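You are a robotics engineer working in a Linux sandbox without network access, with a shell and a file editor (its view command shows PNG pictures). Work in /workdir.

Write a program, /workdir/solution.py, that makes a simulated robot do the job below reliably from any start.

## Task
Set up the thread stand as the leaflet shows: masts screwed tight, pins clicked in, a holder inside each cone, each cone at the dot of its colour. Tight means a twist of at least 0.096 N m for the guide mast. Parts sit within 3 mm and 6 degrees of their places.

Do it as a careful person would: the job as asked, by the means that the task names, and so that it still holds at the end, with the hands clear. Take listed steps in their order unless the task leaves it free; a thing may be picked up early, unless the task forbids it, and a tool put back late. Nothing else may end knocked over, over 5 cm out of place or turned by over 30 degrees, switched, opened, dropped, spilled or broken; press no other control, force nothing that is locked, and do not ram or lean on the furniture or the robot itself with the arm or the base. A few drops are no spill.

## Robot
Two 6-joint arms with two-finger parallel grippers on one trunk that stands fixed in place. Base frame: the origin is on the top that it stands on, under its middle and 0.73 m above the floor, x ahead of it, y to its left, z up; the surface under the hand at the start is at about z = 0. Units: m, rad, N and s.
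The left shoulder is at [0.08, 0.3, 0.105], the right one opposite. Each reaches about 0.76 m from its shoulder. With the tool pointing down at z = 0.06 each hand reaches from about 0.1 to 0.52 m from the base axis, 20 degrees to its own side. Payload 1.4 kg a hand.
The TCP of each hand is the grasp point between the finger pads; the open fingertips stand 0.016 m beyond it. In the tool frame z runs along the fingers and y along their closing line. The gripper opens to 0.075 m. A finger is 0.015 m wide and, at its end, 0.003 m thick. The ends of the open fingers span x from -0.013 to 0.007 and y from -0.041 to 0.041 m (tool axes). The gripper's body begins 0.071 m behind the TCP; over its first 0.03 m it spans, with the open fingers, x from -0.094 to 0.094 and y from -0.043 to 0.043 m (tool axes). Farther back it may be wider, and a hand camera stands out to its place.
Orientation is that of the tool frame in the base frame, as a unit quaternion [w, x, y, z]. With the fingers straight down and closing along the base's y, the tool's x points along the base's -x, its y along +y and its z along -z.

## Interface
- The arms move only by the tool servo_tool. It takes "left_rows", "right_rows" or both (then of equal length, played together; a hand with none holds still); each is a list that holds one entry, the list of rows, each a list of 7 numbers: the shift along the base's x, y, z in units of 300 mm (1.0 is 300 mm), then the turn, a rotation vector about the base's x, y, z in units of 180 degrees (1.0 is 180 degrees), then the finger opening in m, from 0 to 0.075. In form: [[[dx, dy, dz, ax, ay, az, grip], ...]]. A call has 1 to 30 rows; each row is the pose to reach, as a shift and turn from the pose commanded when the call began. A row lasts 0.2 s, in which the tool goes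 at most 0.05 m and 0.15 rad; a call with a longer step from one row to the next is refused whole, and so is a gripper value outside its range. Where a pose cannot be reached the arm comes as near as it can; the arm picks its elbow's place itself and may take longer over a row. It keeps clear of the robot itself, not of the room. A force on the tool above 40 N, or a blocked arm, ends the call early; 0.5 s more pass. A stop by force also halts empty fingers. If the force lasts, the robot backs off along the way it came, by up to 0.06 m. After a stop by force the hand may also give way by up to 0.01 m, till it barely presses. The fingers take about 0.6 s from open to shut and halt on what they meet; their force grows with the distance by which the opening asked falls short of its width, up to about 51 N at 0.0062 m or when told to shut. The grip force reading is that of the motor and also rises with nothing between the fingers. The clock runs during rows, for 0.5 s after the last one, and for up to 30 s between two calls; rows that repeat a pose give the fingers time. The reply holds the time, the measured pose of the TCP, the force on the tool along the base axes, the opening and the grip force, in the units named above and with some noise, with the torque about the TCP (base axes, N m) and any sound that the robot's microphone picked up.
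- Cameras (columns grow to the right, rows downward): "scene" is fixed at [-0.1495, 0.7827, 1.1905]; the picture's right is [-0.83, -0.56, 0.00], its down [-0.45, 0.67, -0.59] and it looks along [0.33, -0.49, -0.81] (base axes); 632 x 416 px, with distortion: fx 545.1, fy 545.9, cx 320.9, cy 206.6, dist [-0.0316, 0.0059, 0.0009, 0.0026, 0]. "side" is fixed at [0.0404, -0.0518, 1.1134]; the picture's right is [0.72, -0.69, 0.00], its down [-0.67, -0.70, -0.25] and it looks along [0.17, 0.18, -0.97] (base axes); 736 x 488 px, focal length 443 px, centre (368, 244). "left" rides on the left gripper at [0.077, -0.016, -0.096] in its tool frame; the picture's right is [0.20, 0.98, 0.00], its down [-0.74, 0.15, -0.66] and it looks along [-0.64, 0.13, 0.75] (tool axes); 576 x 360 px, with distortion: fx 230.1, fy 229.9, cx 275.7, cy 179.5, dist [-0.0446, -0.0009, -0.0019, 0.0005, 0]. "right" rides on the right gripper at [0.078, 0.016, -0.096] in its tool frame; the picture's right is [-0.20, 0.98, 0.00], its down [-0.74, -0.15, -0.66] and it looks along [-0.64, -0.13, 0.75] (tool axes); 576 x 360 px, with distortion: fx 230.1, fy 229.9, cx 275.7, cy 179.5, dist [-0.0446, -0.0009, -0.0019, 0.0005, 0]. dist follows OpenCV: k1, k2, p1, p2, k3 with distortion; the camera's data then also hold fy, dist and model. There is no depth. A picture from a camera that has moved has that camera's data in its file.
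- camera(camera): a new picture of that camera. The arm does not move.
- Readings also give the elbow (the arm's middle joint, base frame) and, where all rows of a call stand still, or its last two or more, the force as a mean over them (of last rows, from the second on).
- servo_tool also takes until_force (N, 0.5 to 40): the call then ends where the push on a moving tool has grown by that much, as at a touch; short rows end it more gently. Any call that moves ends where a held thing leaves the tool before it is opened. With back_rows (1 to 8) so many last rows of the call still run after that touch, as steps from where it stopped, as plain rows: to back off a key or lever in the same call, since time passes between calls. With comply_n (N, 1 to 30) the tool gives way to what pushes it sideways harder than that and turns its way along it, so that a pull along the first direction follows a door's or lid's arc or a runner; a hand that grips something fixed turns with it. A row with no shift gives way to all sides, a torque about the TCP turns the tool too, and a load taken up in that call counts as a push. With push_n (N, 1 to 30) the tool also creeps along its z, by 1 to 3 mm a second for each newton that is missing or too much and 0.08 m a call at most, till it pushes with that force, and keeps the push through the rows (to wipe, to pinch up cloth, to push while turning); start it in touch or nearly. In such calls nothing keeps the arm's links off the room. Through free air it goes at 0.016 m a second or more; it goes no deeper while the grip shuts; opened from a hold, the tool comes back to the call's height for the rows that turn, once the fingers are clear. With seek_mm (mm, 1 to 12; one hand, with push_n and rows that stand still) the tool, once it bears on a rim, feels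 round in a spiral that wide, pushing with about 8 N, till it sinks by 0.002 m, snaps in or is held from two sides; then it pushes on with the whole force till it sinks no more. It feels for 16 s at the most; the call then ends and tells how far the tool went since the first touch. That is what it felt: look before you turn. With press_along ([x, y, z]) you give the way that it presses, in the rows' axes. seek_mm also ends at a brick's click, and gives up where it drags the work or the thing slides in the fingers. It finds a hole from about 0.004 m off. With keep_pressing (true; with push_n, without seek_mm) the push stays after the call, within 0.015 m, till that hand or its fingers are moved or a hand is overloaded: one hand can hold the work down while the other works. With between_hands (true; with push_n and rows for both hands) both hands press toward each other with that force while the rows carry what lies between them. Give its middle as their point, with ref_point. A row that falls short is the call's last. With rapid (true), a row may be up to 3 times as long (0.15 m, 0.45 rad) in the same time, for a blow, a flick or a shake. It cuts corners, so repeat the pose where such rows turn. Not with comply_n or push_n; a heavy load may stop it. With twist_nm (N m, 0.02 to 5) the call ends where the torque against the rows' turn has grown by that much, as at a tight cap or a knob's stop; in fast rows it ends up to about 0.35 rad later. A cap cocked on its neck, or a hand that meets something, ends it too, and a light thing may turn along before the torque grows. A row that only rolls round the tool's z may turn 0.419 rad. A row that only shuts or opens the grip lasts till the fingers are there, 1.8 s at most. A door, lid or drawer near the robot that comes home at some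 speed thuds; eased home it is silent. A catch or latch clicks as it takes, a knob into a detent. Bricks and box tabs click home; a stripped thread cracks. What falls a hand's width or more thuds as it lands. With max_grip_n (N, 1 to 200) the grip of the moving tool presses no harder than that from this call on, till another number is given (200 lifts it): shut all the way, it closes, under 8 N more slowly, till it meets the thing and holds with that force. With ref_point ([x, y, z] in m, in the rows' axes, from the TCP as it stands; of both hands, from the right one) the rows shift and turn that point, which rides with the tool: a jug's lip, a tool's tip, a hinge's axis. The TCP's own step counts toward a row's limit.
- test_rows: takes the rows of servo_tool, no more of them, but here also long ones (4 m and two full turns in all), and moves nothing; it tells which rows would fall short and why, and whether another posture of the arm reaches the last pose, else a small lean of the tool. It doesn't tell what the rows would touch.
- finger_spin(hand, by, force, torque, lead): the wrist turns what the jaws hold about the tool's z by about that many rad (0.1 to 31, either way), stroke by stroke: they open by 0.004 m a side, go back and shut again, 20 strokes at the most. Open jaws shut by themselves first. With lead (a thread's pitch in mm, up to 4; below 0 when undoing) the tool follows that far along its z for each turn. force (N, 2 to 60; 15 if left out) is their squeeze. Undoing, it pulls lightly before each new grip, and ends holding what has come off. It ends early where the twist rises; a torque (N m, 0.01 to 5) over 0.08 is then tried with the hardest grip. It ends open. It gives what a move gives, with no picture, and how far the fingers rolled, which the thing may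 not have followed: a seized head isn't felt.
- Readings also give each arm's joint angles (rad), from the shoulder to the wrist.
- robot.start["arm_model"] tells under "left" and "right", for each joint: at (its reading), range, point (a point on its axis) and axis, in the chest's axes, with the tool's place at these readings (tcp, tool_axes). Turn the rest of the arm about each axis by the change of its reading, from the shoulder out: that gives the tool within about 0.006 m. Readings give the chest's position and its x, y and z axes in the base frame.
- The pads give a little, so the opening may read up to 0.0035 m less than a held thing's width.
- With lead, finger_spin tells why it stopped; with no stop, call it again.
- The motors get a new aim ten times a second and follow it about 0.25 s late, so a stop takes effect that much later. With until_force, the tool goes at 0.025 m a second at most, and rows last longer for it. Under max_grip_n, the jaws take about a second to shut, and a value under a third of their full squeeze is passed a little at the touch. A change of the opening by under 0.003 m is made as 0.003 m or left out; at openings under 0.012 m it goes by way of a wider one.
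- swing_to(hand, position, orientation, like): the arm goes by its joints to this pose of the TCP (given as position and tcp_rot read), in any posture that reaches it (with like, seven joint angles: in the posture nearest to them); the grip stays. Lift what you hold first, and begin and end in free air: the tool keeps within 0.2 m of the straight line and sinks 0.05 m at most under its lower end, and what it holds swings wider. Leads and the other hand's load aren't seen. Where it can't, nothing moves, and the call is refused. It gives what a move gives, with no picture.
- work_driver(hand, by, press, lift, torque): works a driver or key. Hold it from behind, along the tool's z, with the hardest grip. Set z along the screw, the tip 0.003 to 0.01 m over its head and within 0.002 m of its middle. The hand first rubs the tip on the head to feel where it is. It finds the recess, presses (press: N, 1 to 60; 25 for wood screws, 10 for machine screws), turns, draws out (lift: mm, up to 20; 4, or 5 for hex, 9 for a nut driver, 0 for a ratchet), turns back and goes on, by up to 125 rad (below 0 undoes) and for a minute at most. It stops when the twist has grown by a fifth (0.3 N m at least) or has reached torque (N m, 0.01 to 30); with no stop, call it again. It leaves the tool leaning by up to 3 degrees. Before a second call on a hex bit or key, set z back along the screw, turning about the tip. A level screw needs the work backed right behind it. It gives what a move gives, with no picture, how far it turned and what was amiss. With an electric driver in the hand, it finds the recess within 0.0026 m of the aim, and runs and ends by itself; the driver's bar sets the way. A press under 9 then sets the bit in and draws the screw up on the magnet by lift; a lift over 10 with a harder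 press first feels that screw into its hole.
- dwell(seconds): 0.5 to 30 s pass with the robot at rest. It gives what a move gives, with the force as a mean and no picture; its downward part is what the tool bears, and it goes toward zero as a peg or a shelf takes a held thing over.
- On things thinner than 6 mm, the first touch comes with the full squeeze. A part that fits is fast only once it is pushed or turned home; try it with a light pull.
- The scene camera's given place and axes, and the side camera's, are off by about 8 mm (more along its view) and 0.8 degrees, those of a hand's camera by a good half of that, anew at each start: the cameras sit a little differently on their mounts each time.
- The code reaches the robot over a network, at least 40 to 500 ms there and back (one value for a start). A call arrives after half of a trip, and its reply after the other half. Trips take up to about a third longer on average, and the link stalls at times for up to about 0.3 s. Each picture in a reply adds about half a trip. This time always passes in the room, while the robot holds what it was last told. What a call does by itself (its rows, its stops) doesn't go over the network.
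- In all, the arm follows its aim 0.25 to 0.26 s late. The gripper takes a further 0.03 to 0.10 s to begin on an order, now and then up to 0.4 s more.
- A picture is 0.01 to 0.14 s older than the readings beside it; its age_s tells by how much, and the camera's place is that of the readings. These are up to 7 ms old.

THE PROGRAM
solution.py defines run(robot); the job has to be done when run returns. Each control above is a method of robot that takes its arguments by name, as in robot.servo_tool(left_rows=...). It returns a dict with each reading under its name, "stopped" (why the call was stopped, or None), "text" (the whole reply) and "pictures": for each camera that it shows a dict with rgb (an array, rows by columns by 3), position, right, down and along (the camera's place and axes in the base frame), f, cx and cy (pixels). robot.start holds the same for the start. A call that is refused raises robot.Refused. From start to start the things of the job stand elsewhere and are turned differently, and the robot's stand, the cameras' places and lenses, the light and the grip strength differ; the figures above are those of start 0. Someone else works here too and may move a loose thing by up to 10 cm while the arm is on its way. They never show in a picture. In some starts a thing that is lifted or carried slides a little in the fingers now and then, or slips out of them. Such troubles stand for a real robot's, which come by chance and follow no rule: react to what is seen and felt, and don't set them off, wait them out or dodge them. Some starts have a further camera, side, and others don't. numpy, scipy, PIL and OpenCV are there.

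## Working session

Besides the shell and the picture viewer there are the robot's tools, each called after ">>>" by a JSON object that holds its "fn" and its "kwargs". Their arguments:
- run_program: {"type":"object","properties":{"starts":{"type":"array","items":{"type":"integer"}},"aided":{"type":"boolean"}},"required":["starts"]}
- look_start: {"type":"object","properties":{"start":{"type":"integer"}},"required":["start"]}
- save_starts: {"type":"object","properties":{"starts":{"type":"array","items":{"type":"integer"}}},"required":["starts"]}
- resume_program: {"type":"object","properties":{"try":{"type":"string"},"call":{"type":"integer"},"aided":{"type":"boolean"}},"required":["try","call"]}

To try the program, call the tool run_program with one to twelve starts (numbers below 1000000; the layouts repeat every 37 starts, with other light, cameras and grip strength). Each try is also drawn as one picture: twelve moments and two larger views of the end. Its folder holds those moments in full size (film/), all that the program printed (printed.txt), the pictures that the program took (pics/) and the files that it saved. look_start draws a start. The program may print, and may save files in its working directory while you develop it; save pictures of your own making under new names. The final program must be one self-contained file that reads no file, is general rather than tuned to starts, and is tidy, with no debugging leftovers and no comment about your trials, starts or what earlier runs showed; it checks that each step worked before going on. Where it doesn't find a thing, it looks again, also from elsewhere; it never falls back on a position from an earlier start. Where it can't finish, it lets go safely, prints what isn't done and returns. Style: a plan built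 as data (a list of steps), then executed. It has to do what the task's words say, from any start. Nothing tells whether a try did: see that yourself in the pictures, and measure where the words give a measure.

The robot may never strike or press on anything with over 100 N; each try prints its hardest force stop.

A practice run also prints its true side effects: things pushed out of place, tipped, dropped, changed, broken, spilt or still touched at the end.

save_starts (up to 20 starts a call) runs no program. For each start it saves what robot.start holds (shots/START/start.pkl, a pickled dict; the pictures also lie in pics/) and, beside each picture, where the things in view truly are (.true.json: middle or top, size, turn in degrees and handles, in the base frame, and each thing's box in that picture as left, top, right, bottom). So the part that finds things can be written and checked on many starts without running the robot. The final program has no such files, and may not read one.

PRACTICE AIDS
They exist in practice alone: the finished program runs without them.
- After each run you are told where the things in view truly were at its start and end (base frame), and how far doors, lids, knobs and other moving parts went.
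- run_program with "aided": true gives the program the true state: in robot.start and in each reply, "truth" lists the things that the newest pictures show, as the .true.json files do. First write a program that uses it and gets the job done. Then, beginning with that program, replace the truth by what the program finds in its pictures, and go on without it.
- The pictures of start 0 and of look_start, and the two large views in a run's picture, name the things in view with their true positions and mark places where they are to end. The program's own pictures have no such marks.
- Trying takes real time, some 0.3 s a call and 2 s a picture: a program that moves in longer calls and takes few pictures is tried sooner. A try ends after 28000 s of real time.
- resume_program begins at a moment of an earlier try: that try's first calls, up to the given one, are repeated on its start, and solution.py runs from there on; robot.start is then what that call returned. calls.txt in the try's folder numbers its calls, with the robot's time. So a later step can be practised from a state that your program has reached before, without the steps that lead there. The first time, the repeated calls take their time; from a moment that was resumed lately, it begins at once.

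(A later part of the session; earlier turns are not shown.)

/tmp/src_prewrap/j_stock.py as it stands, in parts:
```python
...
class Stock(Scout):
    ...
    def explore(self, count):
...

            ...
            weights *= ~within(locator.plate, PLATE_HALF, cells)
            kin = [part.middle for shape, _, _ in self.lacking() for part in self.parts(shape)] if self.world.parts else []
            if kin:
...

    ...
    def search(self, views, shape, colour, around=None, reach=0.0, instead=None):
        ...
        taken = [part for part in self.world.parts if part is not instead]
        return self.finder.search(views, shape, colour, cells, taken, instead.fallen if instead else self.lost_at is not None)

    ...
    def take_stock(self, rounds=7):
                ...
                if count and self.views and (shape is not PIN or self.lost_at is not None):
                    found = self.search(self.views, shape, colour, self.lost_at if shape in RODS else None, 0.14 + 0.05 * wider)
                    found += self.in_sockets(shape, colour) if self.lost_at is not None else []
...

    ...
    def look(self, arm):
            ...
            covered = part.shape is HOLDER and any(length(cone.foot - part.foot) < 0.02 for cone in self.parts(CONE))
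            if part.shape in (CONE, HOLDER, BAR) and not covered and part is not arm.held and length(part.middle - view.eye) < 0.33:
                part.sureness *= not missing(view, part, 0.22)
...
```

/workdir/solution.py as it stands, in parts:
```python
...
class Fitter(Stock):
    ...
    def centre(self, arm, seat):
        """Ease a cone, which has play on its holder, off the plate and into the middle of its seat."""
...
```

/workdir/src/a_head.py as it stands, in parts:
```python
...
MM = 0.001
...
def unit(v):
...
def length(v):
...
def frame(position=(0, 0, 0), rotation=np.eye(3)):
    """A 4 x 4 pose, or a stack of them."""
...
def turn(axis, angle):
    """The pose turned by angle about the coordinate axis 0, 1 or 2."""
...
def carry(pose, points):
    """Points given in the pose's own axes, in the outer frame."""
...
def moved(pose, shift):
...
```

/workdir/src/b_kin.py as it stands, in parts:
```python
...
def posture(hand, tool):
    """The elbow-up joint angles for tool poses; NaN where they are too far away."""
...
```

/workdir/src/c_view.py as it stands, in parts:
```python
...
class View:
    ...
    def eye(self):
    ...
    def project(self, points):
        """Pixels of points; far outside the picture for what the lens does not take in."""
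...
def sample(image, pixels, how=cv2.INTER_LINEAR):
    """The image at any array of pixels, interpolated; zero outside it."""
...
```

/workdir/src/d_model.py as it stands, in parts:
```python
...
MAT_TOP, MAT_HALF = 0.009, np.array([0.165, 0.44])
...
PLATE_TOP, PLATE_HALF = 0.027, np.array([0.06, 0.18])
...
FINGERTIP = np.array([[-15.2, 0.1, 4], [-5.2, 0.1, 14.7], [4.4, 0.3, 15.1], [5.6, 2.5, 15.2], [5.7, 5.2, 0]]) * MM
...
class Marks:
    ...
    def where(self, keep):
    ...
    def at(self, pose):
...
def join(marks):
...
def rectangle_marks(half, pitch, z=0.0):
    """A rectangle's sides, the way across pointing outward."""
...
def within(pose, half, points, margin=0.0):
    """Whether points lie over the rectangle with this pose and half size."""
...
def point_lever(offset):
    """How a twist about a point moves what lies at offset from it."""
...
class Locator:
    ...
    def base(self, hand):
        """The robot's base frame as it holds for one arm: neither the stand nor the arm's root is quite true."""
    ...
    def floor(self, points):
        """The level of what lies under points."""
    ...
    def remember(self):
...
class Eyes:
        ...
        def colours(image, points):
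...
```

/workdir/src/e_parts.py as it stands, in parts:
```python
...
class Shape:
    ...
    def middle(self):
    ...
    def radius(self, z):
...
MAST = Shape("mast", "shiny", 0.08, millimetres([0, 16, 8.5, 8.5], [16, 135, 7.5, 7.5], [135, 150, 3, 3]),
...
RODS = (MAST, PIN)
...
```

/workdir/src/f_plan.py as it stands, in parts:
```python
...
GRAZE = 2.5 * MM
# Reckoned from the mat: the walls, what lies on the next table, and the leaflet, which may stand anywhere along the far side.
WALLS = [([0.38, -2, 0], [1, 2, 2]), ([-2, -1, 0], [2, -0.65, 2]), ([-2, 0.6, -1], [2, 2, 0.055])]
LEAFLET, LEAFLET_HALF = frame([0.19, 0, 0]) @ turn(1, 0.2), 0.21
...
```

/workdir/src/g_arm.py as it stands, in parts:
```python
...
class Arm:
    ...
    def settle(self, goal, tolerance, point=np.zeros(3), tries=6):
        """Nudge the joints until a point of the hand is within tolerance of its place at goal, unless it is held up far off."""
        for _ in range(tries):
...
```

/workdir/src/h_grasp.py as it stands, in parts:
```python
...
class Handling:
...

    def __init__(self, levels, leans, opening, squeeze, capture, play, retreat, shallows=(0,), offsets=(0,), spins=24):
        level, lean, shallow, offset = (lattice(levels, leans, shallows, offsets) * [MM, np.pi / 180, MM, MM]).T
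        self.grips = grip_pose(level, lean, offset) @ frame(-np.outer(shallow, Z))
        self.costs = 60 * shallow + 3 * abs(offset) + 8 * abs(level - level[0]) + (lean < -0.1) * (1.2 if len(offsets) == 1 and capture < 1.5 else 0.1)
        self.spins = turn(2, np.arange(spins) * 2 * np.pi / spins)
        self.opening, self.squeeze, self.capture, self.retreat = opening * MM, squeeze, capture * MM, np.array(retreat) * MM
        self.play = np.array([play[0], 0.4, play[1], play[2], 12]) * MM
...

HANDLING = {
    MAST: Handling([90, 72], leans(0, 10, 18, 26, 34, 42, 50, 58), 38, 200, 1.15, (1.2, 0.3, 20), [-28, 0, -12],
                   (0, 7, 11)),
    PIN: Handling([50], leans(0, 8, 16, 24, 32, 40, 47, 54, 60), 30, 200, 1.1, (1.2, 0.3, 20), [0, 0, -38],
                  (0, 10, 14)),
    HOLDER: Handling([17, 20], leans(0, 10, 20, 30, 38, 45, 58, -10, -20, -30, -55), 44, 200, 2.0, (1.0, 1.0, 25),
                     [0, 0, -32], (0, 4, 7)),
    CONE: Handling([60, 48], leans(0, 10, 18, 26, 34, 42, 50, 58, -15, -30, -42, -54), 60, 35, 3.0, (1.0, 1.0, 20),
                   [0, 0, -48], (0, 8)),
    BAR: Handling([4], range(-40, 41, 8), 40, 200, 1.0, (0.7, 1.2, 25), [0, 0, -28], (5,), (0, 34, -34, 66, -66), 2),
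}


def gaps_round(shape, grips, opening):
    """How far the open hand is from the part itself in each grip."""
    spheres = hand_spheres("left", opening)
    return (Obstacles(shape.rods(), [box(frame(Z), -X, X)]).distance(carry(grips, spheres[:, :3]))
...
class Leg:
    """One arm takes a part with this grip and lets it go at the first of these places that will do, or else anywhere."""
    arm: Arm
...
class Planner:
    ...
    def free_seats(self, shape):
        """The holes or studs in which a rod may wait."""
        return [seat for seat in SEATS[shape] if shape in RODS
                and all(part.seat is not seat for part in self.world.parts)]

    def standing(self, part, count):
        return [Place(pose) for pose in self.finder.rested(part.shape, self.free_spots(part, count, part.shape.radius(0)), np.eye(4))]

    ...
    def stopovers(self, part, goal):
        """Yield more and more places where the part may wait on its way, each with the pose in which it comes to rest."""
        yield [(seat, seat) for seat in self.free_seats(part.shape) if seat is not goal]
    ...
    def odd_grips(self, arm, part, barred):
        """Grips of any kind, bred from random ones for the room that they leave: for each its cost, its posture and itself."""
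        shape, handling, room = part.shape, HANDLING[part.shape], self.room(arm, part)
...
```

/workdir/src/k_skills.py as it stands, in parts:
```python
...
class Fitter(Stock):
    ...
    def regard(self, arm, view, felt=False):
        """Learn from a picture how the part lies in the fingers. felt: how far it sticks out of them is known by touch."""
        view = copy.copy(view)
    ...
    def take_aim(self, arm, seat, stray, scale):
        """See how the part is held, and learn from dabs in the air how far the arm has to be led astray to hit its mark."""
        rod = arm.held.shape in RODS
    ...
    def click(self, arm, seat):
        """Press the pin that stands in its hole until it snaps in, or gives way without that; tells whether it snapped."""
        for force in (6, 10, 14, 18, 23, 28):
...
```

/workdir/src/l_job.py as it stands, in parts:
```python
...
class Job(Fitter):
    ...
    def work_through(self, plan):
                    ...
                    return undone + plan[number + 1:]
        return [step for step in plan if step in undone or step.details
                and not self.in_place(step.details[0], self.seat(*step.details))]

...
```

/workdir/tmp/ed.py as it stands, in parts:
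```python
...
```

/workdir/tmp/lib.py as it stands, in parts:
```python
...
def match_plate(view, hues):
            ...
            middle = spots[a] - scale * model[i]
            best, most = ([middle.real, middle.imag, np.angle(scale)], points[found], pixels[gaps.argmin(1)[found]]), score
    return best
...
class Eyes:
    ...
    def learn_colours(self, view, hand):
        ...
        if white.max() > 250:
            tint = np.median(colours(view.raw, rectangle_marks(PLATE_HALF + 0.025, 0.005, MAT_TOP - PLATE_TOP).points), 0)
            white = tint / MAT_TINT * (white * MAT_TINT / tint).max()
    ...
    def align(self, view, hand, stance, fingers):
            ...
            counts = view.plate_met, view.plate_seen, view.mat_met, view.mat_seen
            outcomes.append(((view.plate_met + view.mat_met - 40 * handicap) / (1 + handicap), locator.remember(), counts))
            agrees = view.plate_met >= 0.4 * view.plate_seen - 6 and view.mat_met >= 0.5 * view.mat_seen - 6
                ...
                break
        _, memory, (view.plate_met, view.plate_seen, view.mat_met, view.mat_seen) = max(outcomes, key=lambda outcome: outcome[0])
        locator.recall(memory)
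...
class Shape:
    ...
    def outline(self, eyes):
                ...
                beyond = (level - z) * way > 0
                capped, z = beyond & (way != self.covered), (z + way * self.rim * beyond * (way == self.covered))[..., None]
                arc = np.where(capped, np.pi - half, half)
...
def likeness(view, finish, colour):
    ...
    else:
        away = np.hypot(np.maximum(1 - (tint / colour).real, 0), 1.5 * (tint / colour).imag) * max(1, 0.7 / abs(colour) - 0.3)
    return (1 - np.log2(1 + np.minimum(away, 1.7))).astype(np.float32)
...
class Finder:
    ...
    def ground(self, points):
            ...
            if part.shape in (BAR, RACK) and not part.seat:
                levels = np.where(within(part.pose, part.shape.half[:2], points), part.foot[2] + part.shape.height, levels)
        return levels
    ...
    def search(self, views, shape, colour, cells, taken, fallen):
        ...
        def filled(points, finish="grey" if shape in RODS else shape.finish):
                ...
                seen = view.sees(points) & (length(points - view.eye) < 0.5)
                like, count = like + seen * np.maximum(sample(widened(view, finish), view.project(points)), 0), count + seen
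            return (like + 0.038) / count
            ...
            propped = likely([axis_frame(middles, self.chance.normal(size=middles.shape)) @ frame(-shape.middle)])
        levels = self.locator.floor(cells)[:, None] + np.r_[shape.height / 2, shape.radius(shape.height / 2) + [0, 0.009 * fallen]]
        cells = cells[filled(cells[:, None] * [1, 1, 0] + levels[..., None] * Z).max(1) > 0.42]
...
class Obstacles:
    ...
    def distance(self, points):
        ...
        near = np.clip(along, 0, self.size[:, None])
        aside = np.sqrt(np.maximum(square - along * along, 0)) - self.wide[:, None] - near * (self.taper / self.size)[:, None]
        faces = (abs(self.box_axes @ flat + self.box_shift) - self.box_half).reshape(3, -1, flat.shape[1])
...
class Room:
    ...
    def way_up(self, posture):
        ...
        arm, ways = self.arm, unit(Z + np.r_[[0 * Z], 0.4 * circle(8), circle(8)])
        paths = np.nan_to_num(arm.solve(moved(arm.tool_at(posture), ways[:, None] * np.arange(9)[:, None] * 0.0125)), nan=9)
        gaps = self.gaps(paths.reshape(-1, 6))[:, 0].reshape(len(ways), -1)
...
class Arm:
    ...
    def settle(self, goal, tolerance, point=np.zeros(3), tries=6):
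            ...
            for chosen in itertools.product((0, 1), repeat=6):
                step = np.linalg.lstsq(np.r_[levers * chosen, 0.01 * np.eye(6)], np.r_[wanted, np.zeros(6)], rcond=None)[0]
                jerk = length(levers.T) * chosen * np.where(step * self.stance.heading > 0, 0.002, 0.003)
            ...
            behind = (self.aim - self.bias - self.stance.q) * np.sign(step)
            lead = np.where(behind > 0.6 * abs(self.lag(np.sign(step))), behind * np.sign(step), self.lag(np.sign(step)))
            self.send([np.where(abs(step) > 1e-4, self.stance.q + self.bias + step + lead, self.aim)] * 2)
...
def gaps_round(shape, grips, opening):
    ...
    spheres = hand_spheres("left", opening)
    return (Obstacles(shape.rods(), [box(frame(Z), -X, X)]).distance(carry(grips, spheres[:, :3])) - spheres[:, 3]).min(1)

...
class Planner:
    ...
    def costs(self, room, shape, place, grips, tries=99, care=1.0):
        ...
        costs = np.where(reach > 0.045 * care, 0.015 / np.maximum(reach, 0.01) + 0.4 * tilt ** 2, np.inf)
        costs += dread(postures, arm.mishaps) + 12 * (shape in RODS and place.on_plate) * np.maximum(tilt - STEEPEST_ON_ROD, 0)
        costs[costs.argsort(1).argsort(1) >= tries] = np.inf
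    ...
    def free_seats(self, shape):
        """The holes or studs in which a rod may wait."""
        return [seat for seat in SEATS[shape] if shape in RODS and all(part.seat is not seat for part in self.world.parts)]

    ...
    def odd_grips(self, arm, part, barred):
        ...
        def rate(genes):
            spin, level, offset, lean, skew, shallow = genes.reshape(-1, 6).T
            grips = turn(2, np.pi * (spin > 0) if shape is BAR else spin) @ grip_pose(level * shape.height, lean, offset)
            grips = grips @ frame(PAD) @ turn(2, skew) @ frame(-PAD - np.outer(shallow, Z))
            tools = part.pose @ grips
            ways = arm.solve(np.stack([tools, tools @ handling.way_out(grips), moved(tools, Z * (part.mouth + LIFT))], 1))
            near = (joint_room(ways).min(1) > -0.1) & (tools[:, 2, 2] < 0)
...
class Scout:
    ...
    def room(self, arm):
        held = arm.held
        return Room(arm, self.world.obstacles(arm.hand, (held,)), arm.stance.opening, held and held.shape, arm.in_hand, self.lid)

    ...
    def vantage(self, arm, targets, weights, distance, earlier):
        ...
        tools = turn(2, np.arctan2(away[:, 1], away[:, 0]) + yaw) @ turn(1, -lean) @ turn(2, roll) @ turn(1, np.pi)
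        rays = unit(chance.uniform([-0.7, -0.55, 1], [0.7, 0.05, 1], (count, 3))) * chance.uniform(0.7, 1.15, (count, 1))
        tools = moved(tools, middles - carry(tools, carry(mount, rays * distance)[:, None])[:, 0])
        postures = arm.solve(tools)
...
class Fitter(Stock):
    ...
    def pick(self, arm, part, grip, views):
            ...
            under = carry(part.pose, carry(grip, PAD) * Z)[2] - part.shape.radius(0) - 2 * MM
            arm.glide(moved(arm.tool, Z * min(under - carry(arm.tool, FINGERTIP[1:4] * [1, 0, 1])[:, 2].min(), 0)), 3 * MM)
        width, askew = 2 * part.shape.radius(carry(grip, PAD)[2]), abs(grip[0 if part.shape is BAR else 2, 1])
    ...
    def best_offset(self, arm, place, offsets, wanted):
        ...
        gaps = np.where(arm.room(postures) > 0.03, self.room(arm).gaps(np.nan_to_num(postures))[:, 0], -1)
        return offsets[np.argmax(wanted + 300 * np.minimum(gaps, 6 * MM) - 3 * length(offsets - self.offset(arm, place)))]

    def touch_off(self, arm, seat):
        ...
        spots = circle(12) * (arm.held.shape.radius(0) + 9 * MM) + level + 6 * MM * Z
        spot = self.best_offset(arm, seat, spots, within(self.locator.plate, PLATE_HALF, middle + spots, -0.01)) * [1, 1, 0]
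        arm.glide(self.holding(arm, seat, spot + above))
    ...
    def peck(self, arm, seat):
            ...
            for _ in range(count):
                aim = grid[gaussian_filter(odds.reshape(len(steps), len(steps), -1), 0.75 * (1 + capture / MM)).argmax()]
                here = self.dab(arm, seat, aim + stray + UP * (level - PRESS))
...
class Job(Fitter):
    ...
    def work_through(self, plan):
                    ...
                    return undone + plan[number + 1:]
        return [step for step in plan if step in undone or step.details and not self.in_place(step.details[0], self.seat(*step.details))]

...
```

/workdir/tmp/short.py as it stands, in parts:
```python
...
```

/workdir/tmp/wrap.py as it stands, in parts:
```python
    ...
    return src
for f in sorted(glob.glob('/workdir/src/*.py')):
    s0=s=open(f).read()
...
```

```bash
cd /workdir; sed -n 228,234p src/d_model.py; grep -n "best, most = (\[" -B8 -A2 src/d_model.py; grep -n "tint = np.median(colours" -B2 -A3 src/d_model.py;  grep -n "outcomes.append" -B3 -A6 src/d_model.py; grep -n "like, count = like" -B4 -A3 src/e_parts.py; sed -n 108,117p src/h_grasp.py; sed -n 163,169p src/h_grasp.py; grep -n "grips = turn(2, np.pi" -B2 -A14 src/h_grasp.py; grep -n "kin = \[" -B3 -A3 src/j_stock.py; grep -n "if part.shape in (CONE, HOLDER,$" -B4 -A4 src/j_stock.py; grep -n "found = self.search(self.views, shape, colour, self.lost_at" -B2 -A3 src/j_stock.py
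```

```text
        hand_lever[:, self.at[hand, "mount"]] = np.kron(np.eye(2), frames[6, :3, :3])
        mat_lever = hand_lever.copy()
        for name, factor in self.causes(hand, stance).items():
            mat_lever[:, self.at[hand, name]] = joint_twists(frames, eye) * factor
        mat_lever[:, self.at["stand"]] = point_lever(eye - self["stand"][:3])
        mat_lever[:, self.at[hand, "root"]] = point_lever(eye - frames[0, :3, 3]) @ np.kron(np.eye(2), self.base(hand)[:3, :3])
        plate_lever = mat_lever.copy()
361-        scale = (spots[b] - spots[a]) / (model[j] - model[i]) if i != j else 0
362-        if not 0.85 < abs(scale) < 1.18:
363-            continue
364-        gaps = np.where(alike, abs((spots[a] + scale * (model - model[i]))[:, None] - spots), 1)
365-        found = gaps.min(1) < 0.013
366-        score = np.sum(1 - gaps.min(1)[found] / 0.03)
367-        if score > most and (found[:5].all() and found[5:].sum() > 1 if hues is None else found.sum() > 2):
368-            middle = spots[a] - scale * model[i]
369:            best, most = ([middle.real, middle.imag, np.angle(scale)], points[found],
370-                          pixels[gaps.argmin(1)[found]]), score
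371-    return best
448-        white = np.median(plate[plate.sum(1) >= np.median(plate.sum(1))], 0)
449-        if white.max() > 250:
450:            tint = np.median(colours(view.raw, rectangle_marks(PLATE_HALF + 0.025, 0.005, MAT_TOP - PLATE_TOP).points),
451-                             0)
452-            white = tint / MAT_TINT * (white * MAT_TINT / tint).max()
453-        view.white = self.whites[hand] = white
499-            view.pose = locator.camera(hand, stance)
500-            suppose()
501-            counts = view.plate_met, view.plate_seen, view.mat_met, view.mat_seen
502:            outcomes.append(((view.plate_met + view.mat_met - 40 * handicap) / (1 + handicap), locator.remember(),
503-                             counts))
504-            agrees = view.plate_met >= 0.4 * view.plate_seen - 6 and view.mat_met >= 0.5 * view.mat_seen - 6
505-            if agrees or handicap and view.plate_seen < 100:
506-                break
507-        _, memory, (view.plate_met, view.plate_seen, view.mat_met,
508-                    view.mat_seen) = max(outcomes, key=lambda outcome: outcome[0])
393-        def filled(points, finish="grey" if shape in RODS else shape.finish):
394-            like, count = 0, 0.1
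395-            for view in views:
396-                seen = view.sees(points) & (length(points - view.eye) < 0.5)
397:                like, count = like + seen * np.maximum(sample(widened(view, finish), view.project(points)),
398-                                                       0), count + seen
399-            return (like + 0.038) / count
400-
        cells = carry(locator.mat, lattice(np.arange(-0.3, 0.16, 0.015), span(0.48, 0.015), [-MAT_TOP]))
        away = np.array([length((cells - arm_root(hand))[:, :2]) for hand in HANDS])
        ground = cells[:, None] + np.r_[[0 * Z], circle(6) / 2, circle(14)] * (size + 0.012)
        floors = locator.floor(ground)
        gaps = self.world.obstacles(None, (part,), parked=True).distance(ground + Z * (floors[..., None] + 8 * MM))
        free = (np.ptp(floors, axis=1) == 0) & (floors[:, 0] < PLATE_TOP) & (gaps.min(1) > 9 * MM)
        odds = free * (away.min(0) > 0.17) * (away.min(0) < 0.42) * (1e-9 + (1 + 12 * part.upright * (away.max(0) < 0.47)))
        if not part.upright:
            odds *= np.exp(-length(cells - part.middle) / 0.25)
        return cells[self.chance.choice(len(cells), min(count, np.count_nonzero(odds)), False,

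    def place_for(self, arm, wanted):
        """Where the part that a hand holds can be set down: at the first wanted place that will do, or else on free ground.

        Gives the place, and the part's pose in the hand spun to suit it.
        """
        part, room = arm.held, self.room(arm, arm.held)
200-        def rate(genes):
201-            spin, level, offset, lean, skew, shallow = genes.reshape(-1, 6).T
202:            grips = turn(2, np.pi * (spin > 0) if shape is BAR
203-                         else spin) @ grip_pose(level * shape.height, lean, offset)
204-            grips = grips @ frame(PAD) @ turn(2, skew) @ frame(-PAD - np.outer(shallow, Z))
205-            tools = part.pose @ grips
206-            ways = arm.solve(np.stack([tools, tools @ handling.way_out(grips), moved(tools, Z * (part.mouth + LIFT))],
207-                                      1))
208-            near = (joint_room(ways).min(1) > -0.1) & (tools[:, 2, 2] < 0)
209-            costs, lack = np.full((2, len(grips)), np.inf)
210-            if near.any():
211-                reach = arm.room(ways[near]).min(1)
212-                gaps = room.gaps_to_things(ways[near].reshape(-1, 6)).reshape(-1, 6).min(1)
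213-                own = room.own_gaps(ways[near].reshape(-1, 6)).reshape(-1, 3).min(1)
214-                lack[near] = np.maximum([0.1 * (0.035 - reach), 2.5 * MM - gaps, -8 * MM - own,
215-                                         2 * MM - gaps_round(shape, grips[near], handling.opening)], 0).sum(0)
216-                costs[near] = (0.015 / np.maximum(reach, 0.035) + 0.002 / np.maximum(gaps - MM, MM)
35-        if self.lost_at is None:
36-            weights = np.exp(-length(np.maximum(abs(carry(inverse(locator.mat), cells)[:, :2]) - MAT_HALF, 0)) / 0.2)
37-            weights *= ~within(locator.plate, PLATE_HALF, cells)
38:            kin = [part.middle for shape, _, _ in self.lacking()
39-                   for part in self.parts(shape)] if self.world.parts else []
40-            if kin:
41-                weights *= 0.1 + np.exp(-length(cells[:, None] - kin).min(1) / 0.15)
161-        """Take a picture, and put in doubt what it should show but doesn't."""
162-        view = super().look(arm)
163-        for part in self.world.parts:
164-            covered = part.shape is HOLDER and any(length(cone.foot - part.foot) < 0.02 for cone in self.parts(CONE))
165:            if part.shape in (CONE, HOLDER,
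166-                              BAR) and not covered and part is not arm.held and length(part.middle - view.eye) < 0.33:
167-                part.sureness *= not missing(view, part, 0.22)
168-        return view
169-
117-                count = sum(count for *kind, count in self.lacking() if kind == [shape, colour])
118-                if count and self.views and (shape is not PIN or self.lost_at is not None):
119:                    found = self.search(self.views, shape, colour, self.lost_at if shape in RODS
120-                                        else None, 0.14 + 0.05 * wider)
121-                    found += self.in_sockets(shape, colour) if self.lost_at is not None else []
122-                    for part in sorted(found, key=lambda part: -part.sureness)[:count]:
```

```bash
cd /workdir/tmp; cat >> ed.py <<'E'
import re as _re
def subw(f,a,b):
    f='/workdir/src/'+f+'.py'; s=open(f).read(); pat=r'\s+'.join(map(_re.escape,a.split())); m=_re.findall(pat,s); assert len(m)==1,(f,a,len(m)); open(f,'w').write(_re.sub(pat,lambda _:b,s))
E
cat > p_.py <<'E'
from ed import *
subw('d_model','mat_lever[:, self.at[hand, "root"]] = point_lever(eye - frames[0, :3, 3]) @ np.kron(np.eye(2), self.base(hand)[:3, :3])',
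 'root_axes = np.kron(np.eye(2), self.base(hand)[:3, :3])\n        mat_lever[:, self.at[hand, "root"]] = point_lever(eye - frames[0, :3, 3]) @ root_axes')
subw('d_model','best, most = ([middle.real, middle.imag, np.angle(scale)], points[found], pixels[gaps.argmin(1)[found]]), score',
 'best = [middle.real, middle.imag, np.angle(scale)], points[found], pixels[gaps.argmin(1)[found]]\n            most = score')
subw('d_model','tint = np.median(colours(view.raw, rectangle_marks(PLATE_HALF + 0.025, 0.005, MAT_TOP - PLATE_TOP).points), 0)',
 'mat = rectangle_marks(PLATE_HALF + 0.025, 0.005, MAT_TOP - PLATE_TOP).points\n            tint = np.median(colours(view.raw, mat), 0)')
subw('d_model','outcomes.append(((view.plate_met + view.mat_met - 40 * handicap) / (1 + handicap), locator.remember(), counts))',
 'merit = (view.plate_met + view.mat_met - 40 * handicap) / (1 + handicap)\n            outcomes.append((merit, locator.remember(), counts))')
subw('d_model','_, memory, (view.plate_met, view.plate_seen, view.mat_met, view.mat_seen) = max(outcomes, key=lambda outcome: outcome[0])',
 '_, memory, counts = max(outcomes, key=lambda outcome: outcome[0])\n        view.plate_met, view.plate_seen, view.mat_met, view.mat_seen = counts')
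subw('e_parts','capped, z = beyond & (way != self.covered), (z + way * self.rim * beyond * (way == self.covered))[..., None]',
 'capped = beyond & (way != self.covered)\n                z = (z + way * self.rim * beyond * (way == self.covered))[..., None]')
subw('e_parts','away = np.hypot(np.maximum(1 - (tint / colour).real, 0), 1.5 * (tint / colour).imag) * max(1, 0.7 / abs(colour) - 0.3)',
 'ratio = tint / colour\n        away = np.hypot(np.maximum(1 - ratio.real, 0), 1.5 * ratio.imag) * max(1, 0.7 / abs(colour) - 0.3)')
subw('e_parts','levels = np.where(within(part.pose, part.shape.half[:2], points), part.foot[2] + part.shape.height, levels)',
 'over = within(part.pose, part.shape.half[:2], points)\n                levels = np.where(over, part.foot[2] + part.shape.height, levels)')
subw('e_parts','like, count = like + seen * np.maximum(sample(widened(view, finish), view.project(points)), 0), count + seen',
 'like = like + seen * np.maximum(sample(widened(view, finish), view.project(points)), 0)\n                count = count + seen')
subw('e_parts','levels = self.locator.floor(cells)[:, None] + np.r_[shape.height / 2, shape.radius(shape.height / 2) + [0, 0.009 * fallen]]',
 'heights = np.r_[shape.height / 2, shape.radius(shape.height / 2) + [0, 0.009 * fallen]]\n        levels = self.locator.floor(cells)[:, None] + heights')
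subw('f_plan','aside = np.sqrt(np.maximum(square - along * along, 0)) - self.wide[:, None] - near * (self.taper / self.size)[:, None]',
 'aside = (np.sqrt(np.maximum(square - along * along, 0))\n                 - self.wide[:, None] - near * (self.taper / self.size)[:, None])')
subw('f_plan','paths = np.nan_to_num(arm.solve(moved(arm.tool_at(posture), ways[:, None] * np.arange(9)[:, None] * 0.0125)), nan=9)',
 'shifts = ways[:, None] * np.arange(9)[:, None] * 0.0125\n        paths = np.nan_to_num(arm.solve(moved(arm.tool_at(posture), shifts)), nan=9)')
sub('f_plan','# Reckoned from the mat: the walls, what lies on the next table, and the leaflet, which may stand anywhere along the far side.',
 '# Reckoned from the mat: the walls, what lies on the next table,\n# and the leaflet, which may stand anywhere along the far side.')
sub('g_arm','"""Nudge the joints until a point of the hand is within tolerance of its place at goal, unless it is held up far off."""',
 '"""Nudge the joints until a point of the hand is within tolerance of its goal, unless it is held up far off."""')
subw('g_arm','step = np.linalg.lstsq(np.r_[levers * chosen, 0.01 * np.eye(6)], np.r_[wanted, np.zeros(6)], rcond=None)[0]',
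 'damped = np.r_[levers * chosen, 0.01 * np.eye(6)]\n                step = np.linalg.lstsq(damped, np.r_[wanted, np.zeros(6)], rcond=None)[0]')
subw('g_arm','lead = np.where(behind > 0.6 * abs(self.lag(np.sign(step))), behind * np.sign(step), self.lag(np.sign(step)))',
 'lag = self.lag(np.sign(step))\n            lead = np.where(behind > 0.6 * abs(lag), behind * np.sign(step), lag)')
subw('h_grasp','self.costs = 60 * shallow + 3 * abs(offset) + 8 * abs(level - level[0]) + (lean < -0.1) * (1.2 if len(offsets) == 1 and capture < 1.5 else 0.1)',
 'backward = 1.2 if len(offsets) == 1 and capture < 1.5 else 0.1\n        self.costs = 60 * shallow + 3 * abs(offset) + 8 * abs(level - level[0]) + (lean < -0.1) * backward')
subw('h_grasp','self.opening, self.squeeze, self.capture, self.retreat = opening * MM, squeeze, capture * MM, np.array(retreat) * MM',
 'self.opening, self.squeeze = opening * MM, squeeze\n        self.capture, self.retreat = capture * MM, np.array(retreat) * MM')
sub('h_grasp','def __init__(self, levels, leans, opening, squeeze, capture, play, retreat, shallows=(0,), offsets=(0,), spins=24):',
 'def __init__(self, levels, leans, opening, squeeze, capture, play, retreat, shallows, offsets=(0,), spins=24):')
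between('h_grasp','HANDLING = {','\n\ndef gaps_round','''HANDLING = {
    MAST: Handling([90, 72], leans(0, 10, 18, 26, 34, 42, 50, 58), opening=38, squeeze=200,
                   capture=1.15, play=(1.2, 0.3, 20), retreat=[-28, 0, -12], shallows=(0, 7, 11)),
    PIN: Handling([50], leans(0, 8, 16, 24, 32, 40, 47, 54, 60), opening=30, squeeze=200,
                  capture=1.1, play=(1.2, 0.3, 20), retreat=[0, 0, -38], shallows=(0, 10, 14)),
    HOLDER: Handling([17, 20], leans(0, 10, 20, 30, 38, 45, 58, -10, -20, -30, -55), opening=44, squeeze=200,
                     capture=2.0, play=(1.0, 1.0, 25), retreat=[0, 0, -32], shallows=(0, 4, 7)),
    CONE: Handling([60, 48], leans(0, 10, 18, 26, 34, 42, 50, 58, -15, -30, -42, -54), opening=60, squeeze=35,
                   capture=3.0, play=(1.0, 1.0, 20), retreat=[0, 0, -48], shallows=(0, 8)),
    BAR: Handling([4], range(-40, 41, 8), opening=40, squeeze=200, capture=1.0, play=(0.7, 1.2, 25),
                  retreat=[0, 0, -28], shallows=(5,), offsets=(0, 34, -34, 66, -66), spins=2),
}
''')
subw('h_grasp','return (Obstacles(shape.rods(), [box(frame(Z), -X, X)]).distance(carry(grips, spheres[:, :3])) - spheres[:, 3]).min(1)',
 'part = Obstacles(shape.rods(), [box(frame(Z), -X, X)])\n    return (part.distance(carry(grips, spheres[:, :3])) - spheres[:, 3]).min(1)')
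sub('h_grasp','"""One arm takes a part with this grip and lets it go at the first of these places that will do, or else anywhere."""',
 '"""One arm takes a part with this grip, and lets it go at the first of these places that will do, or anywhere."""')
subw('h_grasp','costs += dread(postures, arm.mishaps) + 12 * (shape in RODS and place.on_plate) * np.maximum(tilt - STEEPEST_ON_ROD, 0)',
 'too_steep = (shape in RODS and place.on_plate) * np.maximum(tilt - STEEPEST_ON_ROD, 0)\n        costs += dread(postures, arm.mishaps) + 12 * too_steep')
subw('h_grasp','odds = free * (away.min(0) > 0.17) * (away.min(0) < 0.42) * (1e-9 + (1 + 12 * part.upright * (away.max(0) < 0.47)))',
 'odds = free * (away.min(0) > 0.17) * (away.min(0) < 0.42) * (1.0 + 12 * part.upright * (away.max(0) < 0.47))')
subw('h_grasp','return [seat for seat in SEATS[shape] if shape in RODS and all(part.seat is not seat for part in self.world.parts)]',
 'return [seat for seat in SEATS[shape]\n                if shape in RODS and all(part.seat is not seat for part in self.world.parts)]')
subw('h_grasp','return [Place(pose) for pose in self.finder.rested(part.shape, self.free_spots(part, count, part.shape.radius(0)), np.eye(4))]',
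 'spots = self.free_spots(part, count, part.shape.radius(0))\n        return [Place(pose) for pose in self.finder.rested(part.shape, spots, np.eye(4))]')
sub('h_grasp','"""Yield more and more places where the part may wait on its way, each with the pose in which it comes to rest."""',
 '"""Yield more and more places where the part may wait on its way, each with the pose that it rests in."""')
sub('h_grasp','"""Where the part that a hand holds can be set down: at the first wanted place that will do, or else on free ground.',
 '"""Where a held part can be set down: at the first wanted place that will do, or else on free ground.')
sub('h_grasp','"""Grips of any kind, bred from random ones for the room that they leave: for each its cost, its posture and itself."""',
 '"""Grips of any kind, bred from random ones for the room that they leave, each after its cost and posture."""')
subw('h_grasp','grips = turn(2, np.pi * (spin > 0) if shape is BAR else spin) @ grip_pose(level * shape.height, lean, offset)',
 'spin = np.pi * (spin > 0) if shape is BAR else spin\n            grips = turn(2, spin) @ grip_pose(level * shape.height, lean, offset)')
subw('h_grasp','ways = arm.solve(np.stack([tools, tools @ handling.way_out(grips), moved(tools, Z * (part.mouth + LIFT))], 1))',
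 'lifted = moved(tools, Z * (part.mouth + LIFT))\n            ways = arm.solve(np.stack([tools, tools @ handling.way_out(grips), lifted], 1))')
subw('i_look','return Room(arm, self.world.obstacles(arm.hand, (held,)), arm.stance.opening, held and held.shape, arm.in_hand, self.lid)',
 'obstacles = self.world.obstacles(arm.hand, (held,))\n        return Room(arm, obstacles, arm.stance.opening, held and held.shape, arm.in_hand, self.lid)')
subw('i_look','rays = unit(chance.uniform([-0.7, -0.55, 1], [0.7, 0.05, 1], (count, 3))) * chance.uniform(0.7, 1.15, (count, 1))',
 'rays = unit(chance.uniform([-0.7, -0.55, 1], [0.7, 0.05, 1], (count, 3)))\n        rays *= chance.uniform(0.7, 1.15, (count, 1))')
subw('j_stock','kin = [part.middle for shape, _, _ in self.lacking() for part in self.parts(shape)] if self.world.parts else []',
 'kin = [part.middle for shape, _, _ in self.lacking() for part in self.parts(shape)]')
subw('j_stock','return self.finder.search(views, shape, colour, cells, taken, instead.fallen if instead else self.lost_at is not None)',
 'fallen = instead.fallen if instead else self.lost_at is not None\n        return self.finder.search(views, shape, colour, cells, taken, fallen)')
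subw('j_stock','found = self.search(self.views, shape, colour, self.lost_at if shape in RODS else None, 0.14 + 0.05 * wider)',
 'near = self.lost_at if shape in RODS else None\n                    found = self.search(self.views, shape, colour, near, 0.14 + 0.05 * wider)')
subw('j_stock','if part.shape in (CONE, HOLDER, BAR) and not covered and part is not arm.held and length(part.middle - view.eye) < 0.33:',
 'near = length(part.middle - view.eye) < 0.33\n            if part.shape in (CONE, HOLDER, BAR) and near and not covered and part is not arm.held:')
subw('k_skills','arm.glide(moved(arm.tool, Z * min(under - carry(arm.tool, FINGERTIP[1:4] * [1, 0, 1])[:, 2].min(), 0)), 3 * MM)',
 'tips = carry(arm.tool, FINGERTIP[1:4] * [1, 0, 1])[:, 2].min()\n            arm.glide(moved(arm.tool, Z * min(under - tips, 0)), 3 * MM)')
subw('k_skills','return offsets[np.argmax(wanted + 300 * np.minimum(gaps, 6 * MM) - 3 * length(offsets - self.offset(arm, place)))]',
 'merit = wanted + 300 * np.minimum(gaps, 6 * MM) - 3 * length(offsets - self.offset(arm, place))\n        return offsets[merit.argmax()]')
subw('k_skills','spot = self.best_offset(arm, seat, spots, within(self.locator.plate, PLATE_HALF, middle + spots, -0.01)) * [1, 1, 0]',
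 'on_plate = within(self.locator.plate, PLATE_HALF, middle + spots, -0.01)\n        spot = self.best_offset(arm, seat, spots, on_plate) * [1, 1, 0]')
subw('k_skills','aim = grid[gaussian_filter(odds.reshape(len(steps), len(steps), -1), 0.75 * (1 + capture / MM)).argmax()]',
 'chances = gaussian_filter(odds.reshape(len(steps), len(steps), -1), 0.75 * (1 + capture / MM))\n                aim = grid[chances.argmax()]')
sub('k_skills','"""Learn from a picture how the part lies in the fingers. felt: how far it sticks out of them is known by touch."""',
 '"""Learn from a picture how the part lies in the fingers. felt: how far it sticks out is known by touch."""')
sub('k_skills','"""See how the part is held, and learn from dabs in the air how far the arm has to be led astray to hit its mark."""',
 '"""See how the part is held, and learn from dabs in the air how far the arm must aim off to hit its mark."""')
sub('k_skills','"""Press the pin that stands in its hole until it snaps in, or gives way without that; tells whether it snapped."""',
 '"""Press the pin that stands in its hole until it snaps in or gives way; tells whether it snapped."""')
subw('l_job','return [step for step in plan if step in undone or step.details and not self.in_place(step.details[0], self.seat(*step.details))]',
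 'return [step for step in plan\n                if step in undone or step.details and not self.in_place(step.details[0], self.seat(*step.details))]')
E
python3 p_.py; cd ..; awk 'length>120{print FILENAME":"FNR": "$0}' src/*.py; ./build.sh; python3 tmp/lint.py; grep -n "def lacking" -A10 src/j_stock.py; grep -n "def parts" -A4 src/j_stock.py; cat tmp/par.sh
```

```text
unused top run
unused local find_things {'attempt'}
unused local look_over {'attempt'}
unused local clear_hands {'attempt'}
unused local spots {'reach'}
undefined set()
2968 lines; >120: 0 >130: 0 max 120
2472 def open(self, arm, opening):
2493 self.open(arm, handling.opening)
2728 self.open(arm, handling.opening)
2920 print(f"{step.words}: {trouble}")
2967 print("Not done: " + "; ".join(step.words for step in undone) if undone else "The thread stand is set up.")
18:    def lacking(self):
19-        kit = [(BAR, None, 1), (RACK, WOOD, 1), *((CONE, colour, 1) for colour in self.eyes.dot_colours),
20-               (HOLDER, None, 5), (MAST, None, 2), (PIN, None, 5)]
21-        counts = [count - len(self.parts(*kind)) - self.given_up.count(kind) for *kind, count in kit]
22-        return [(shape, colour, count) for (shape, colour, _), count in zip(kit, counts) if count > 0]
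23-
24-    def table_cells(self, pitch):
25-        axes = (np.arange(low, high, pitch) for low, high in zip(TABLE_LOW, TABLE_HIGH))
26-        return carry(self.locator.mat, lattice(*axes, [-MAT_TOP]))
27-
28-    def explore(self, count):
15:    def parts(self, shape, colour=None):
16-        return [part for part in self.world.parts if part.shape is shape and colour in (None, part.colour)]
17-
18-    def lacking(self):
19-        kit = [(BAR, None, 1), (RACK, WOOD, 1), *((CONE, colour, 1) for colour in self.eyes.dot_colours),
#!/bin/bash
export OMP_NUM_THREADS=1 OPENBLAS_NUM_THREADS=1
A=(); B=(); i=0; for n in "$@"; do if ((i++%2)); then A+=($n); else B+=($n); fi; done
python3 /workdir/tmp/dry2.py ${A[@]} > /tmp/d0.txt 2>&1 & python3 /workdir/tmp/dry2.py ${B[@]} > /tmp/d1.txt 2>&1; wait; cat /tmp/d0.txt /tmp/d1.txt | python3 /workdir/tmp/short.py
```

```bash
cd /workdir; cat src/j_stock.py; sed -n 226,285p src/f_plan.py
```

```text
# ---------------------------------------------------------------- keeping track of the parts

SURE = 0.55
TABLE_LOW, TABLE_HIGH = np.array([-0.42, -0.64]), np.array([0.37, 0.57])


class Stock(Scout):
    """Finds the parts, and finds them again when they have been moved or have slipped."""

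    def __init__(self, robot):
        super().__init__(robot)
        self.finder = Finder(self.world, self.chance)
        self.lost_at, self.given_up, self.sockets = None, [], []

    def parts(self, shape, colour=None):
        return [part for part in self.world.parts if part.shape is shape and colour in (None, part.colour)]

    def lacking(self):
        kit = [(BAR, None, 1), (RACK, WOOD, 1), *((CONE, colour, 1) for colour in self.eyes.dot_colours),
               (HOLDER, None, 5), (MAST, None, 2), (PIN, None, 5)]
        counts = [count - len(self.parts(*kind)) - self.given_up.count(kind) for *kind, count in kit]
        return [(shape, colour, count) for (shape, colour, _), count in zip(kit, counts) if count > 0]

    def table_cells(self, pitch):
        axes = (np.arange(low, high, pitch) for low, high in zip(TABLE_LOW, TABLE_HIGH))
        return carry(self.locator.mat, lattice(*axes, [-MAT_TOP]))

    def explore(self, count):
        """Look at those places on the table that the pictures so far show least.

        What is lacking is expected near where it was lost, or else near others of its kind.
        """
        locator, cells = self.locator, self.table_cells(0.04) + 0.02 * Z
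        cells = cells[self.world.obstacles(None, self.world.parts, parked=True).distance(cells + 0.02 * Z) > 0]
        if self.lost_at is None:
            weights = np.exp(-length(np.maximum(abs(carry(inverse(locator.mat), cells)[:, :2]) - MAT_HALF, 0)) / 0.2)
            weights *= ~within(locator.plate, PLATE_HALF, cells)
            kin = [part.middle for shape, _, _ in self.lacking() for part in self.parts(shape)]
            if kin:
                weights *= 0.1 + np.exp(-length(cells[:, None] - kin).min(1) / 0.15)
        else:
            weights = np.exp(-length((cells - self.lost_at)[:, :2]) / 0.08)
        for view in self.views:
            weights *= 1 - 0.8 * view.sees(cells) * np.clip((0.5 - length(cells - view.eye)) / 0.15, 0, 1)
        list(self.tour(self.arms.values(), cells[:, None], weights + 1e-9, 0.32, count))

    def survey(self):
        self.explore(4)
        self.locator.centre_mat(self.views)
        self.explore(4)
        self.locator.centre_mat(self.views)
        self.world.mat_known = True
        for view in self.views:
            self.world.note_leaflet(view)
        self.take_stock()
        self.lid = TALLEST_LOOSE
        for arm in self.arms.values():
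            self.choose_rest(arm)

    def search(self, views, shape, colour, around=None, reach=0.0, instead=None):
        """Parts of a kind in these views that are not known yet, all over the table or around a place."""
        pitch = {CONE: 8, BAR: 5, RACK: 6}.get(shape, 4) * MM / (2 if 0 < reach < 0.05 else 1)
        if around is None:
            cells = self.table_cells(pitch)
            if shape not in (CONE, HOLDER) and self.lost_at is None:
                cells = cells[within(self.locator.mat, MAT_HALF, cells)
                              & ~within(self.locator.plate, PLATE_HALF, cells)]
        else:
            cells = around * [1, 1, 0] + lattice(span(reach, pitch), span(reach, pitch), [0])
        room = self.world.obstacles(None, (instead,), parked=True)
        cells = cells[room.distance(cells + Z * (self.locator.floor(cells)[:, None] + 6 * MM))
                      > min(7.5 * MM, 0.8 * shape.radius(0))]
        taken = [part for part in self.world.parts if part is not instead]
        fallen = instead.fallen if instead else self.lost_at is not None
        return self.finder.search(views, shape, colour, cells, taken, fallen)

    def in_sockets(self, shape, colour):
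        """Parts of a kind that have dropped right into a seat, or back into the place where they were kept."""
        parts = [Part(shape, seat.now(self.locator), colour, seat.mouth, seat, seat.pose)
                 for seat in SEATS.get(shape, ())]
        parts += [Part(shape, socket.pose, colour, socket.mouth) for kind, socket in self.sockets if kind is shape]
        parts = [part for part in parts if not any(clash(part, other) for other in self.parts(shape))]
        for part in parts:
            part.sureness = self.finder.fit(self.views, part, 3 * MM)
        return [part for part in parts if part.sureness > 0.45]

    def add(self, part):
        self.world.parts.append(part)
        part.origin, part.fallen = Place(part.pose), self.lost_at is not None
        part.trusted = part.sureness >= SURE and not part.fallen
        for view in self.views:
            view.hide_behind(rod_beads(part.rods()))
        if part.shape is MAST and part.upright and not part.mouth:
            part.mouth = 16 * MM
            self.world.fittings.append([*part.foot, *(part.foot + Z * part.mouth), 5 * MM, 5 * MM])
        if part.mouth and not part.seat:
            self.sockets.append((part.shape, Place(part.pose, part.mouth)))
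        if part.shape is BAR and self.lost_at is None:
            self.world.fittings += [[*carry(part.pose, [x, -0.014, -0.008]), *carry(part.pose, [x, 0.014, -0.008]),
                                     0.009, 0.009]
                                    for x in (-0.1, 0.1)]
        if part.shape is RACK:
            for hole in carry(part.pose, RACK_HOLES):
                self.add(Part(PIN, frame(hole), mouth=RACK.height, sureness=SURE))

    def lose(self, part):
        """Strike a part from the list. If it had been there, the pictures so far show it where it no longer is."""
        self.world.parts.remove(part)
        if part.trusted:
            self.views, self.lost_at = [], part.middle

    def take_stock(self, rounds=7):
        """Look until every part is known for sure, or has to be given up."""
        for wider in range(rounds):
            for shape, colour, _ in self.lacking():
                count = sum(count for *kind, count in self.lacking() if kind == [shape, colour])
                if count and self.views and (shape is not PIN or self.lost_at is not None):
                    near = self.lost_at if shape in RODS else None
                    found = self.search(self.views, shape, colour, near, 0.14 + 0.05 * wider)
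                    found += self.in_sockets(shape, colour) if self.lost_at is not None else []
                    for part in sorted(found, key=lambda part: -part.sureness)[:count]:
                        if not any(clash(part, other) for other in self.parts(shape)):
                            self.add(part)
            for part in [part for part in self.world.parts if not part.trusted or not part.sureness]:
                self.inspect(part, self.arms.values())
            if not self.lacking():
                return
            self.explore(3)
        self.given_up += [[shape, colour] for shape, colour, count in self.lacking() for _ in range(count)]

    def inspect(self, part, arms):
        """Find a part anew from near by. Gives the views; none, if it isn't there and has been struck off."""
        points = rod_beads(part.rods())[:, :3]
        targets = (points[[0, len(points) // 2, -1], None] + circle(4) * part.shape.radius(0)).reshape(1, -1, 3)
        views = []
        for view in self.tour(arms, targets, [1], self.lid + 0.11 + 0.3 * length(points[0] - points[-1]), 4):
            views.append(view)
            plain = len(views) > 1 or part.shape is CONE and not part.fallen
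            if plain and self.refind(part, views) and (len(views) > 1 or part.axis[2] > 0.99):
                part.sureness, part.trusted = 1, True
                return views
        if not views and part.trusted:
            part.sureness = SURE
            raise Trouble(f"no camera gets a view of the {part.shape.name}")
        self.lose(part)
        return []

    def refind(self, part, views):
        if part.mouth or part.shape in (BAR, RACK):
            trial = copy.copy(part)
            found = [trial] if self.finder.fit(views, trial, 3 * MM) > 0.36 else []
        else:
            found = self.search(views, part.shape, part.colour, part.middle, 0.024, part)
            found = [other for other in found if other.sureness > 0.42]
        if found:
            part.pose, part.local, part.propped = found[0].pose, found[0].local, found[0].propped
        return bool(found)

    def look(self, arm):
        """Take a picture, and put in doubt what it should show but doesn't."""
        view = super().look(arm)
        for part in self.world.parts:
            covered = part.shape is HOLDER and any(length(cone.foot - part.foot) < 0.02 for cone in self.parts(CONE))
            near = length(part.middle - view.eye) < 0.33
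            if part.shape in (CONE, HOLDER, BAR) and near and not covered and part is not arm.held:
                part.sureness *= not missing(view, part, 0.22)
        return view



STUD_HEIGHT = 0.014
# Levels are known better than places, so the hands may come this much nearer to what is under them.
GRAZE = 2.5 * MM
# Reckoned from the mat: the walls, what lies on the next table,
# and the leaflet, which may stand anywhere along the far side.
WALLS = [([0.38, -2, 0], [1, 2, 2]), ([-2, -1, 0], [2, -0.65, 2]), ([-2, 0.6, -1], [2, 2, 0.055])]
LEAFLET, LEAFLET_HALF = frame([0.19, 0, 0]) @ turn(1, 0.2), 0.21
LEAFLET_LINE, LEAFLET_SHIFTS = span(0.36, 6 * MM), span(0.12, 6 * MM)


class World:
    """What stands on the table, as far as it is known. Until the mat is found, the hands keep within bounds."""

    def __init__(self, locator, arms):
        self.locator, self.arms = locator, arms
        self.parts, self.fittings = [], []
        self.mat_known, self.leaflet_votes = False, 0 * LEAFLET_LINE
        right = min(-0.46, arms["right"].tool[1, 3] - 0.13)
        self.bounds = [box(np.eye(4), [0.47, -2, 0], [1, 2, 2]), box(np.eye(4), [-2, -1, 0], [2, right, 2])]

    def note_leaflet(self, view):
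        """Note where the picture shows the leaflet's white, and where the table's wood instead."""
        points = carry(self.locator.mat @ LEAFLET, np.outer(LEAFLET_LINE, Y) + 0.015 * Z)
        colours = np.log(sample(view.rgb, view.project(points)) + 1e-3)
        plain = view.sees(points) & (length(points - view.eye) < 0.45) & (colours.mean(1) > -1)
        white, wood = abs(chroma(colours)) < 0.15, abs(chroma(colours) / WOOD - 1.2) < 0.5
        self.leaflet_votes = np.clip(self.leaflet_votes + plain * (1.0 * white - wood), -2, 2)

    def leaflet(self):
        """The room that the leaflet may take up, by all that has been seen of it."""
        scores = (abs(LEAFLET_LINE - LEAFLET_SHIFTS[:, None]) < LEAFLET_HALF) @ np.sign(self.leaflet_votes)
        shifts, half = LEAFLET_SHIFTS[scores > scores.max() - 1.5], LEAFLET_HALF + 6 * MM
        return box(self.locator.mat @ LEAFLET, [0, shifts[0] - half, -0.1], [0.3, shifts[-1] + half, 0.3])

    def rods(self, hand, without=(), parked=False):
        locator = self.locator
        rods = [[*stud, *(stud + Z * STUD_HEIGHT), 4 * MM, 4 * MM] for stud in carry(locator.plate, STUDS)]
        rods += [[*carry(locator.stand, [low, high]).ravel(), radius, radius] for low, high, radius in COLUMNS]
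        for other in self.arms.values():
            if other.hand != hand:
                rods += arm_rods(locator.links(other.hand, other.rest if parked else other.joints))
        return np.array(rods + self.fittings
                        + [rod for part in self.parts if part not in without for rod in part.rods()])

    def obstacles(self, hand, without=(), parked=False):
        mat, plate = self.locator.mat, self.locator.plate
        boxes = [box(np.eye(4), [-2, -2, -1], [2, 2, -GRAZE])]
        boxes += [box(self.locator.stand @ frame(foot), [-0.031, -0.101, -0.1], [0.044, 0.101, 0.004])
                  for foot in ARM_FEET]
        if self.mat_known:
            boxes += [box(pose, np.r_[-half, -0.1], np.r_[half, -GRAZE])
                      for pose, half in ((mat, MAT_HALF), (plate, PLATE_HALF))]
            boxes += [self.leaflet()] + [box(mat, low, high) for low, high in WALLS]
        else:
            boxes += self.bounds
        return Obstacles(self.rods(hand, without, parked), boxes)
```

```bash
cd /workdir; time timeout 550 tmp/par.sh 13 17 24 33 2>&1 | cut -c1-260 | tail -20
```

```text
13 calls 441 cpu 27 Ml34 [r0/18] Ml18 [l0/18] Pl40 Pr24 Pr16 Pr8 Pr0 Hl-10 Hr30 Hl0 Hr0 Hr10 Cl34 Cl18 Cl18 Cl10 Cl0 Gl24
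17 calls 438 cpu 28 Mr26 [r0/18] Ml18 [l0/18] Pl40 Pr24 Pr16 Pr8 Pr0 Hl-10 Hr20 Hr10 Hr0 Hr10 Cl-15 Cl18 Cl26 Cl10 Cl34 Gl16
24 calls 439 cpu 24 Mr18 [r0/18] Mr26 [l6/18] Pr0 Pr0 Pr0 Pr8 Pr0 Hr0 Hr0 Hr0 Hr0 Hr-10 Cl50 Cl34 Cl26 Cl18 Cr-15 Gr24
33 calls 436 cpu 22 Ml34 [r0/18] Ml18 [l0/18] Pl40 Pr24 Pr16 Pr8 Pr0 Hl38 Hl20 Hr20 Hr0 Hr10 Cl34 Cl18 Cl18 Cl10 cl-54 Gl24
real	0m51.435s
user	1m35.336s
sys	0m5.066s
```

```bash
cd /workdir
cp solution.py tmp/solution_041.py; tail -12 solution.py
```

```text
          for rank in range(len(SEATS[shape]))),
        Step("look the stand over", Job.look_over),
        Step("take the hands clear", Job.clear_hands)]


def run(robot):
    job = Job(robot)
    for _ in range(PASSES):
        undone = job.work_through(PLAN)
        if not undone:
            break
    print("Not done: " + "; ".join(step.words for step in undone) if undone else "The thread stand is set up.")
```

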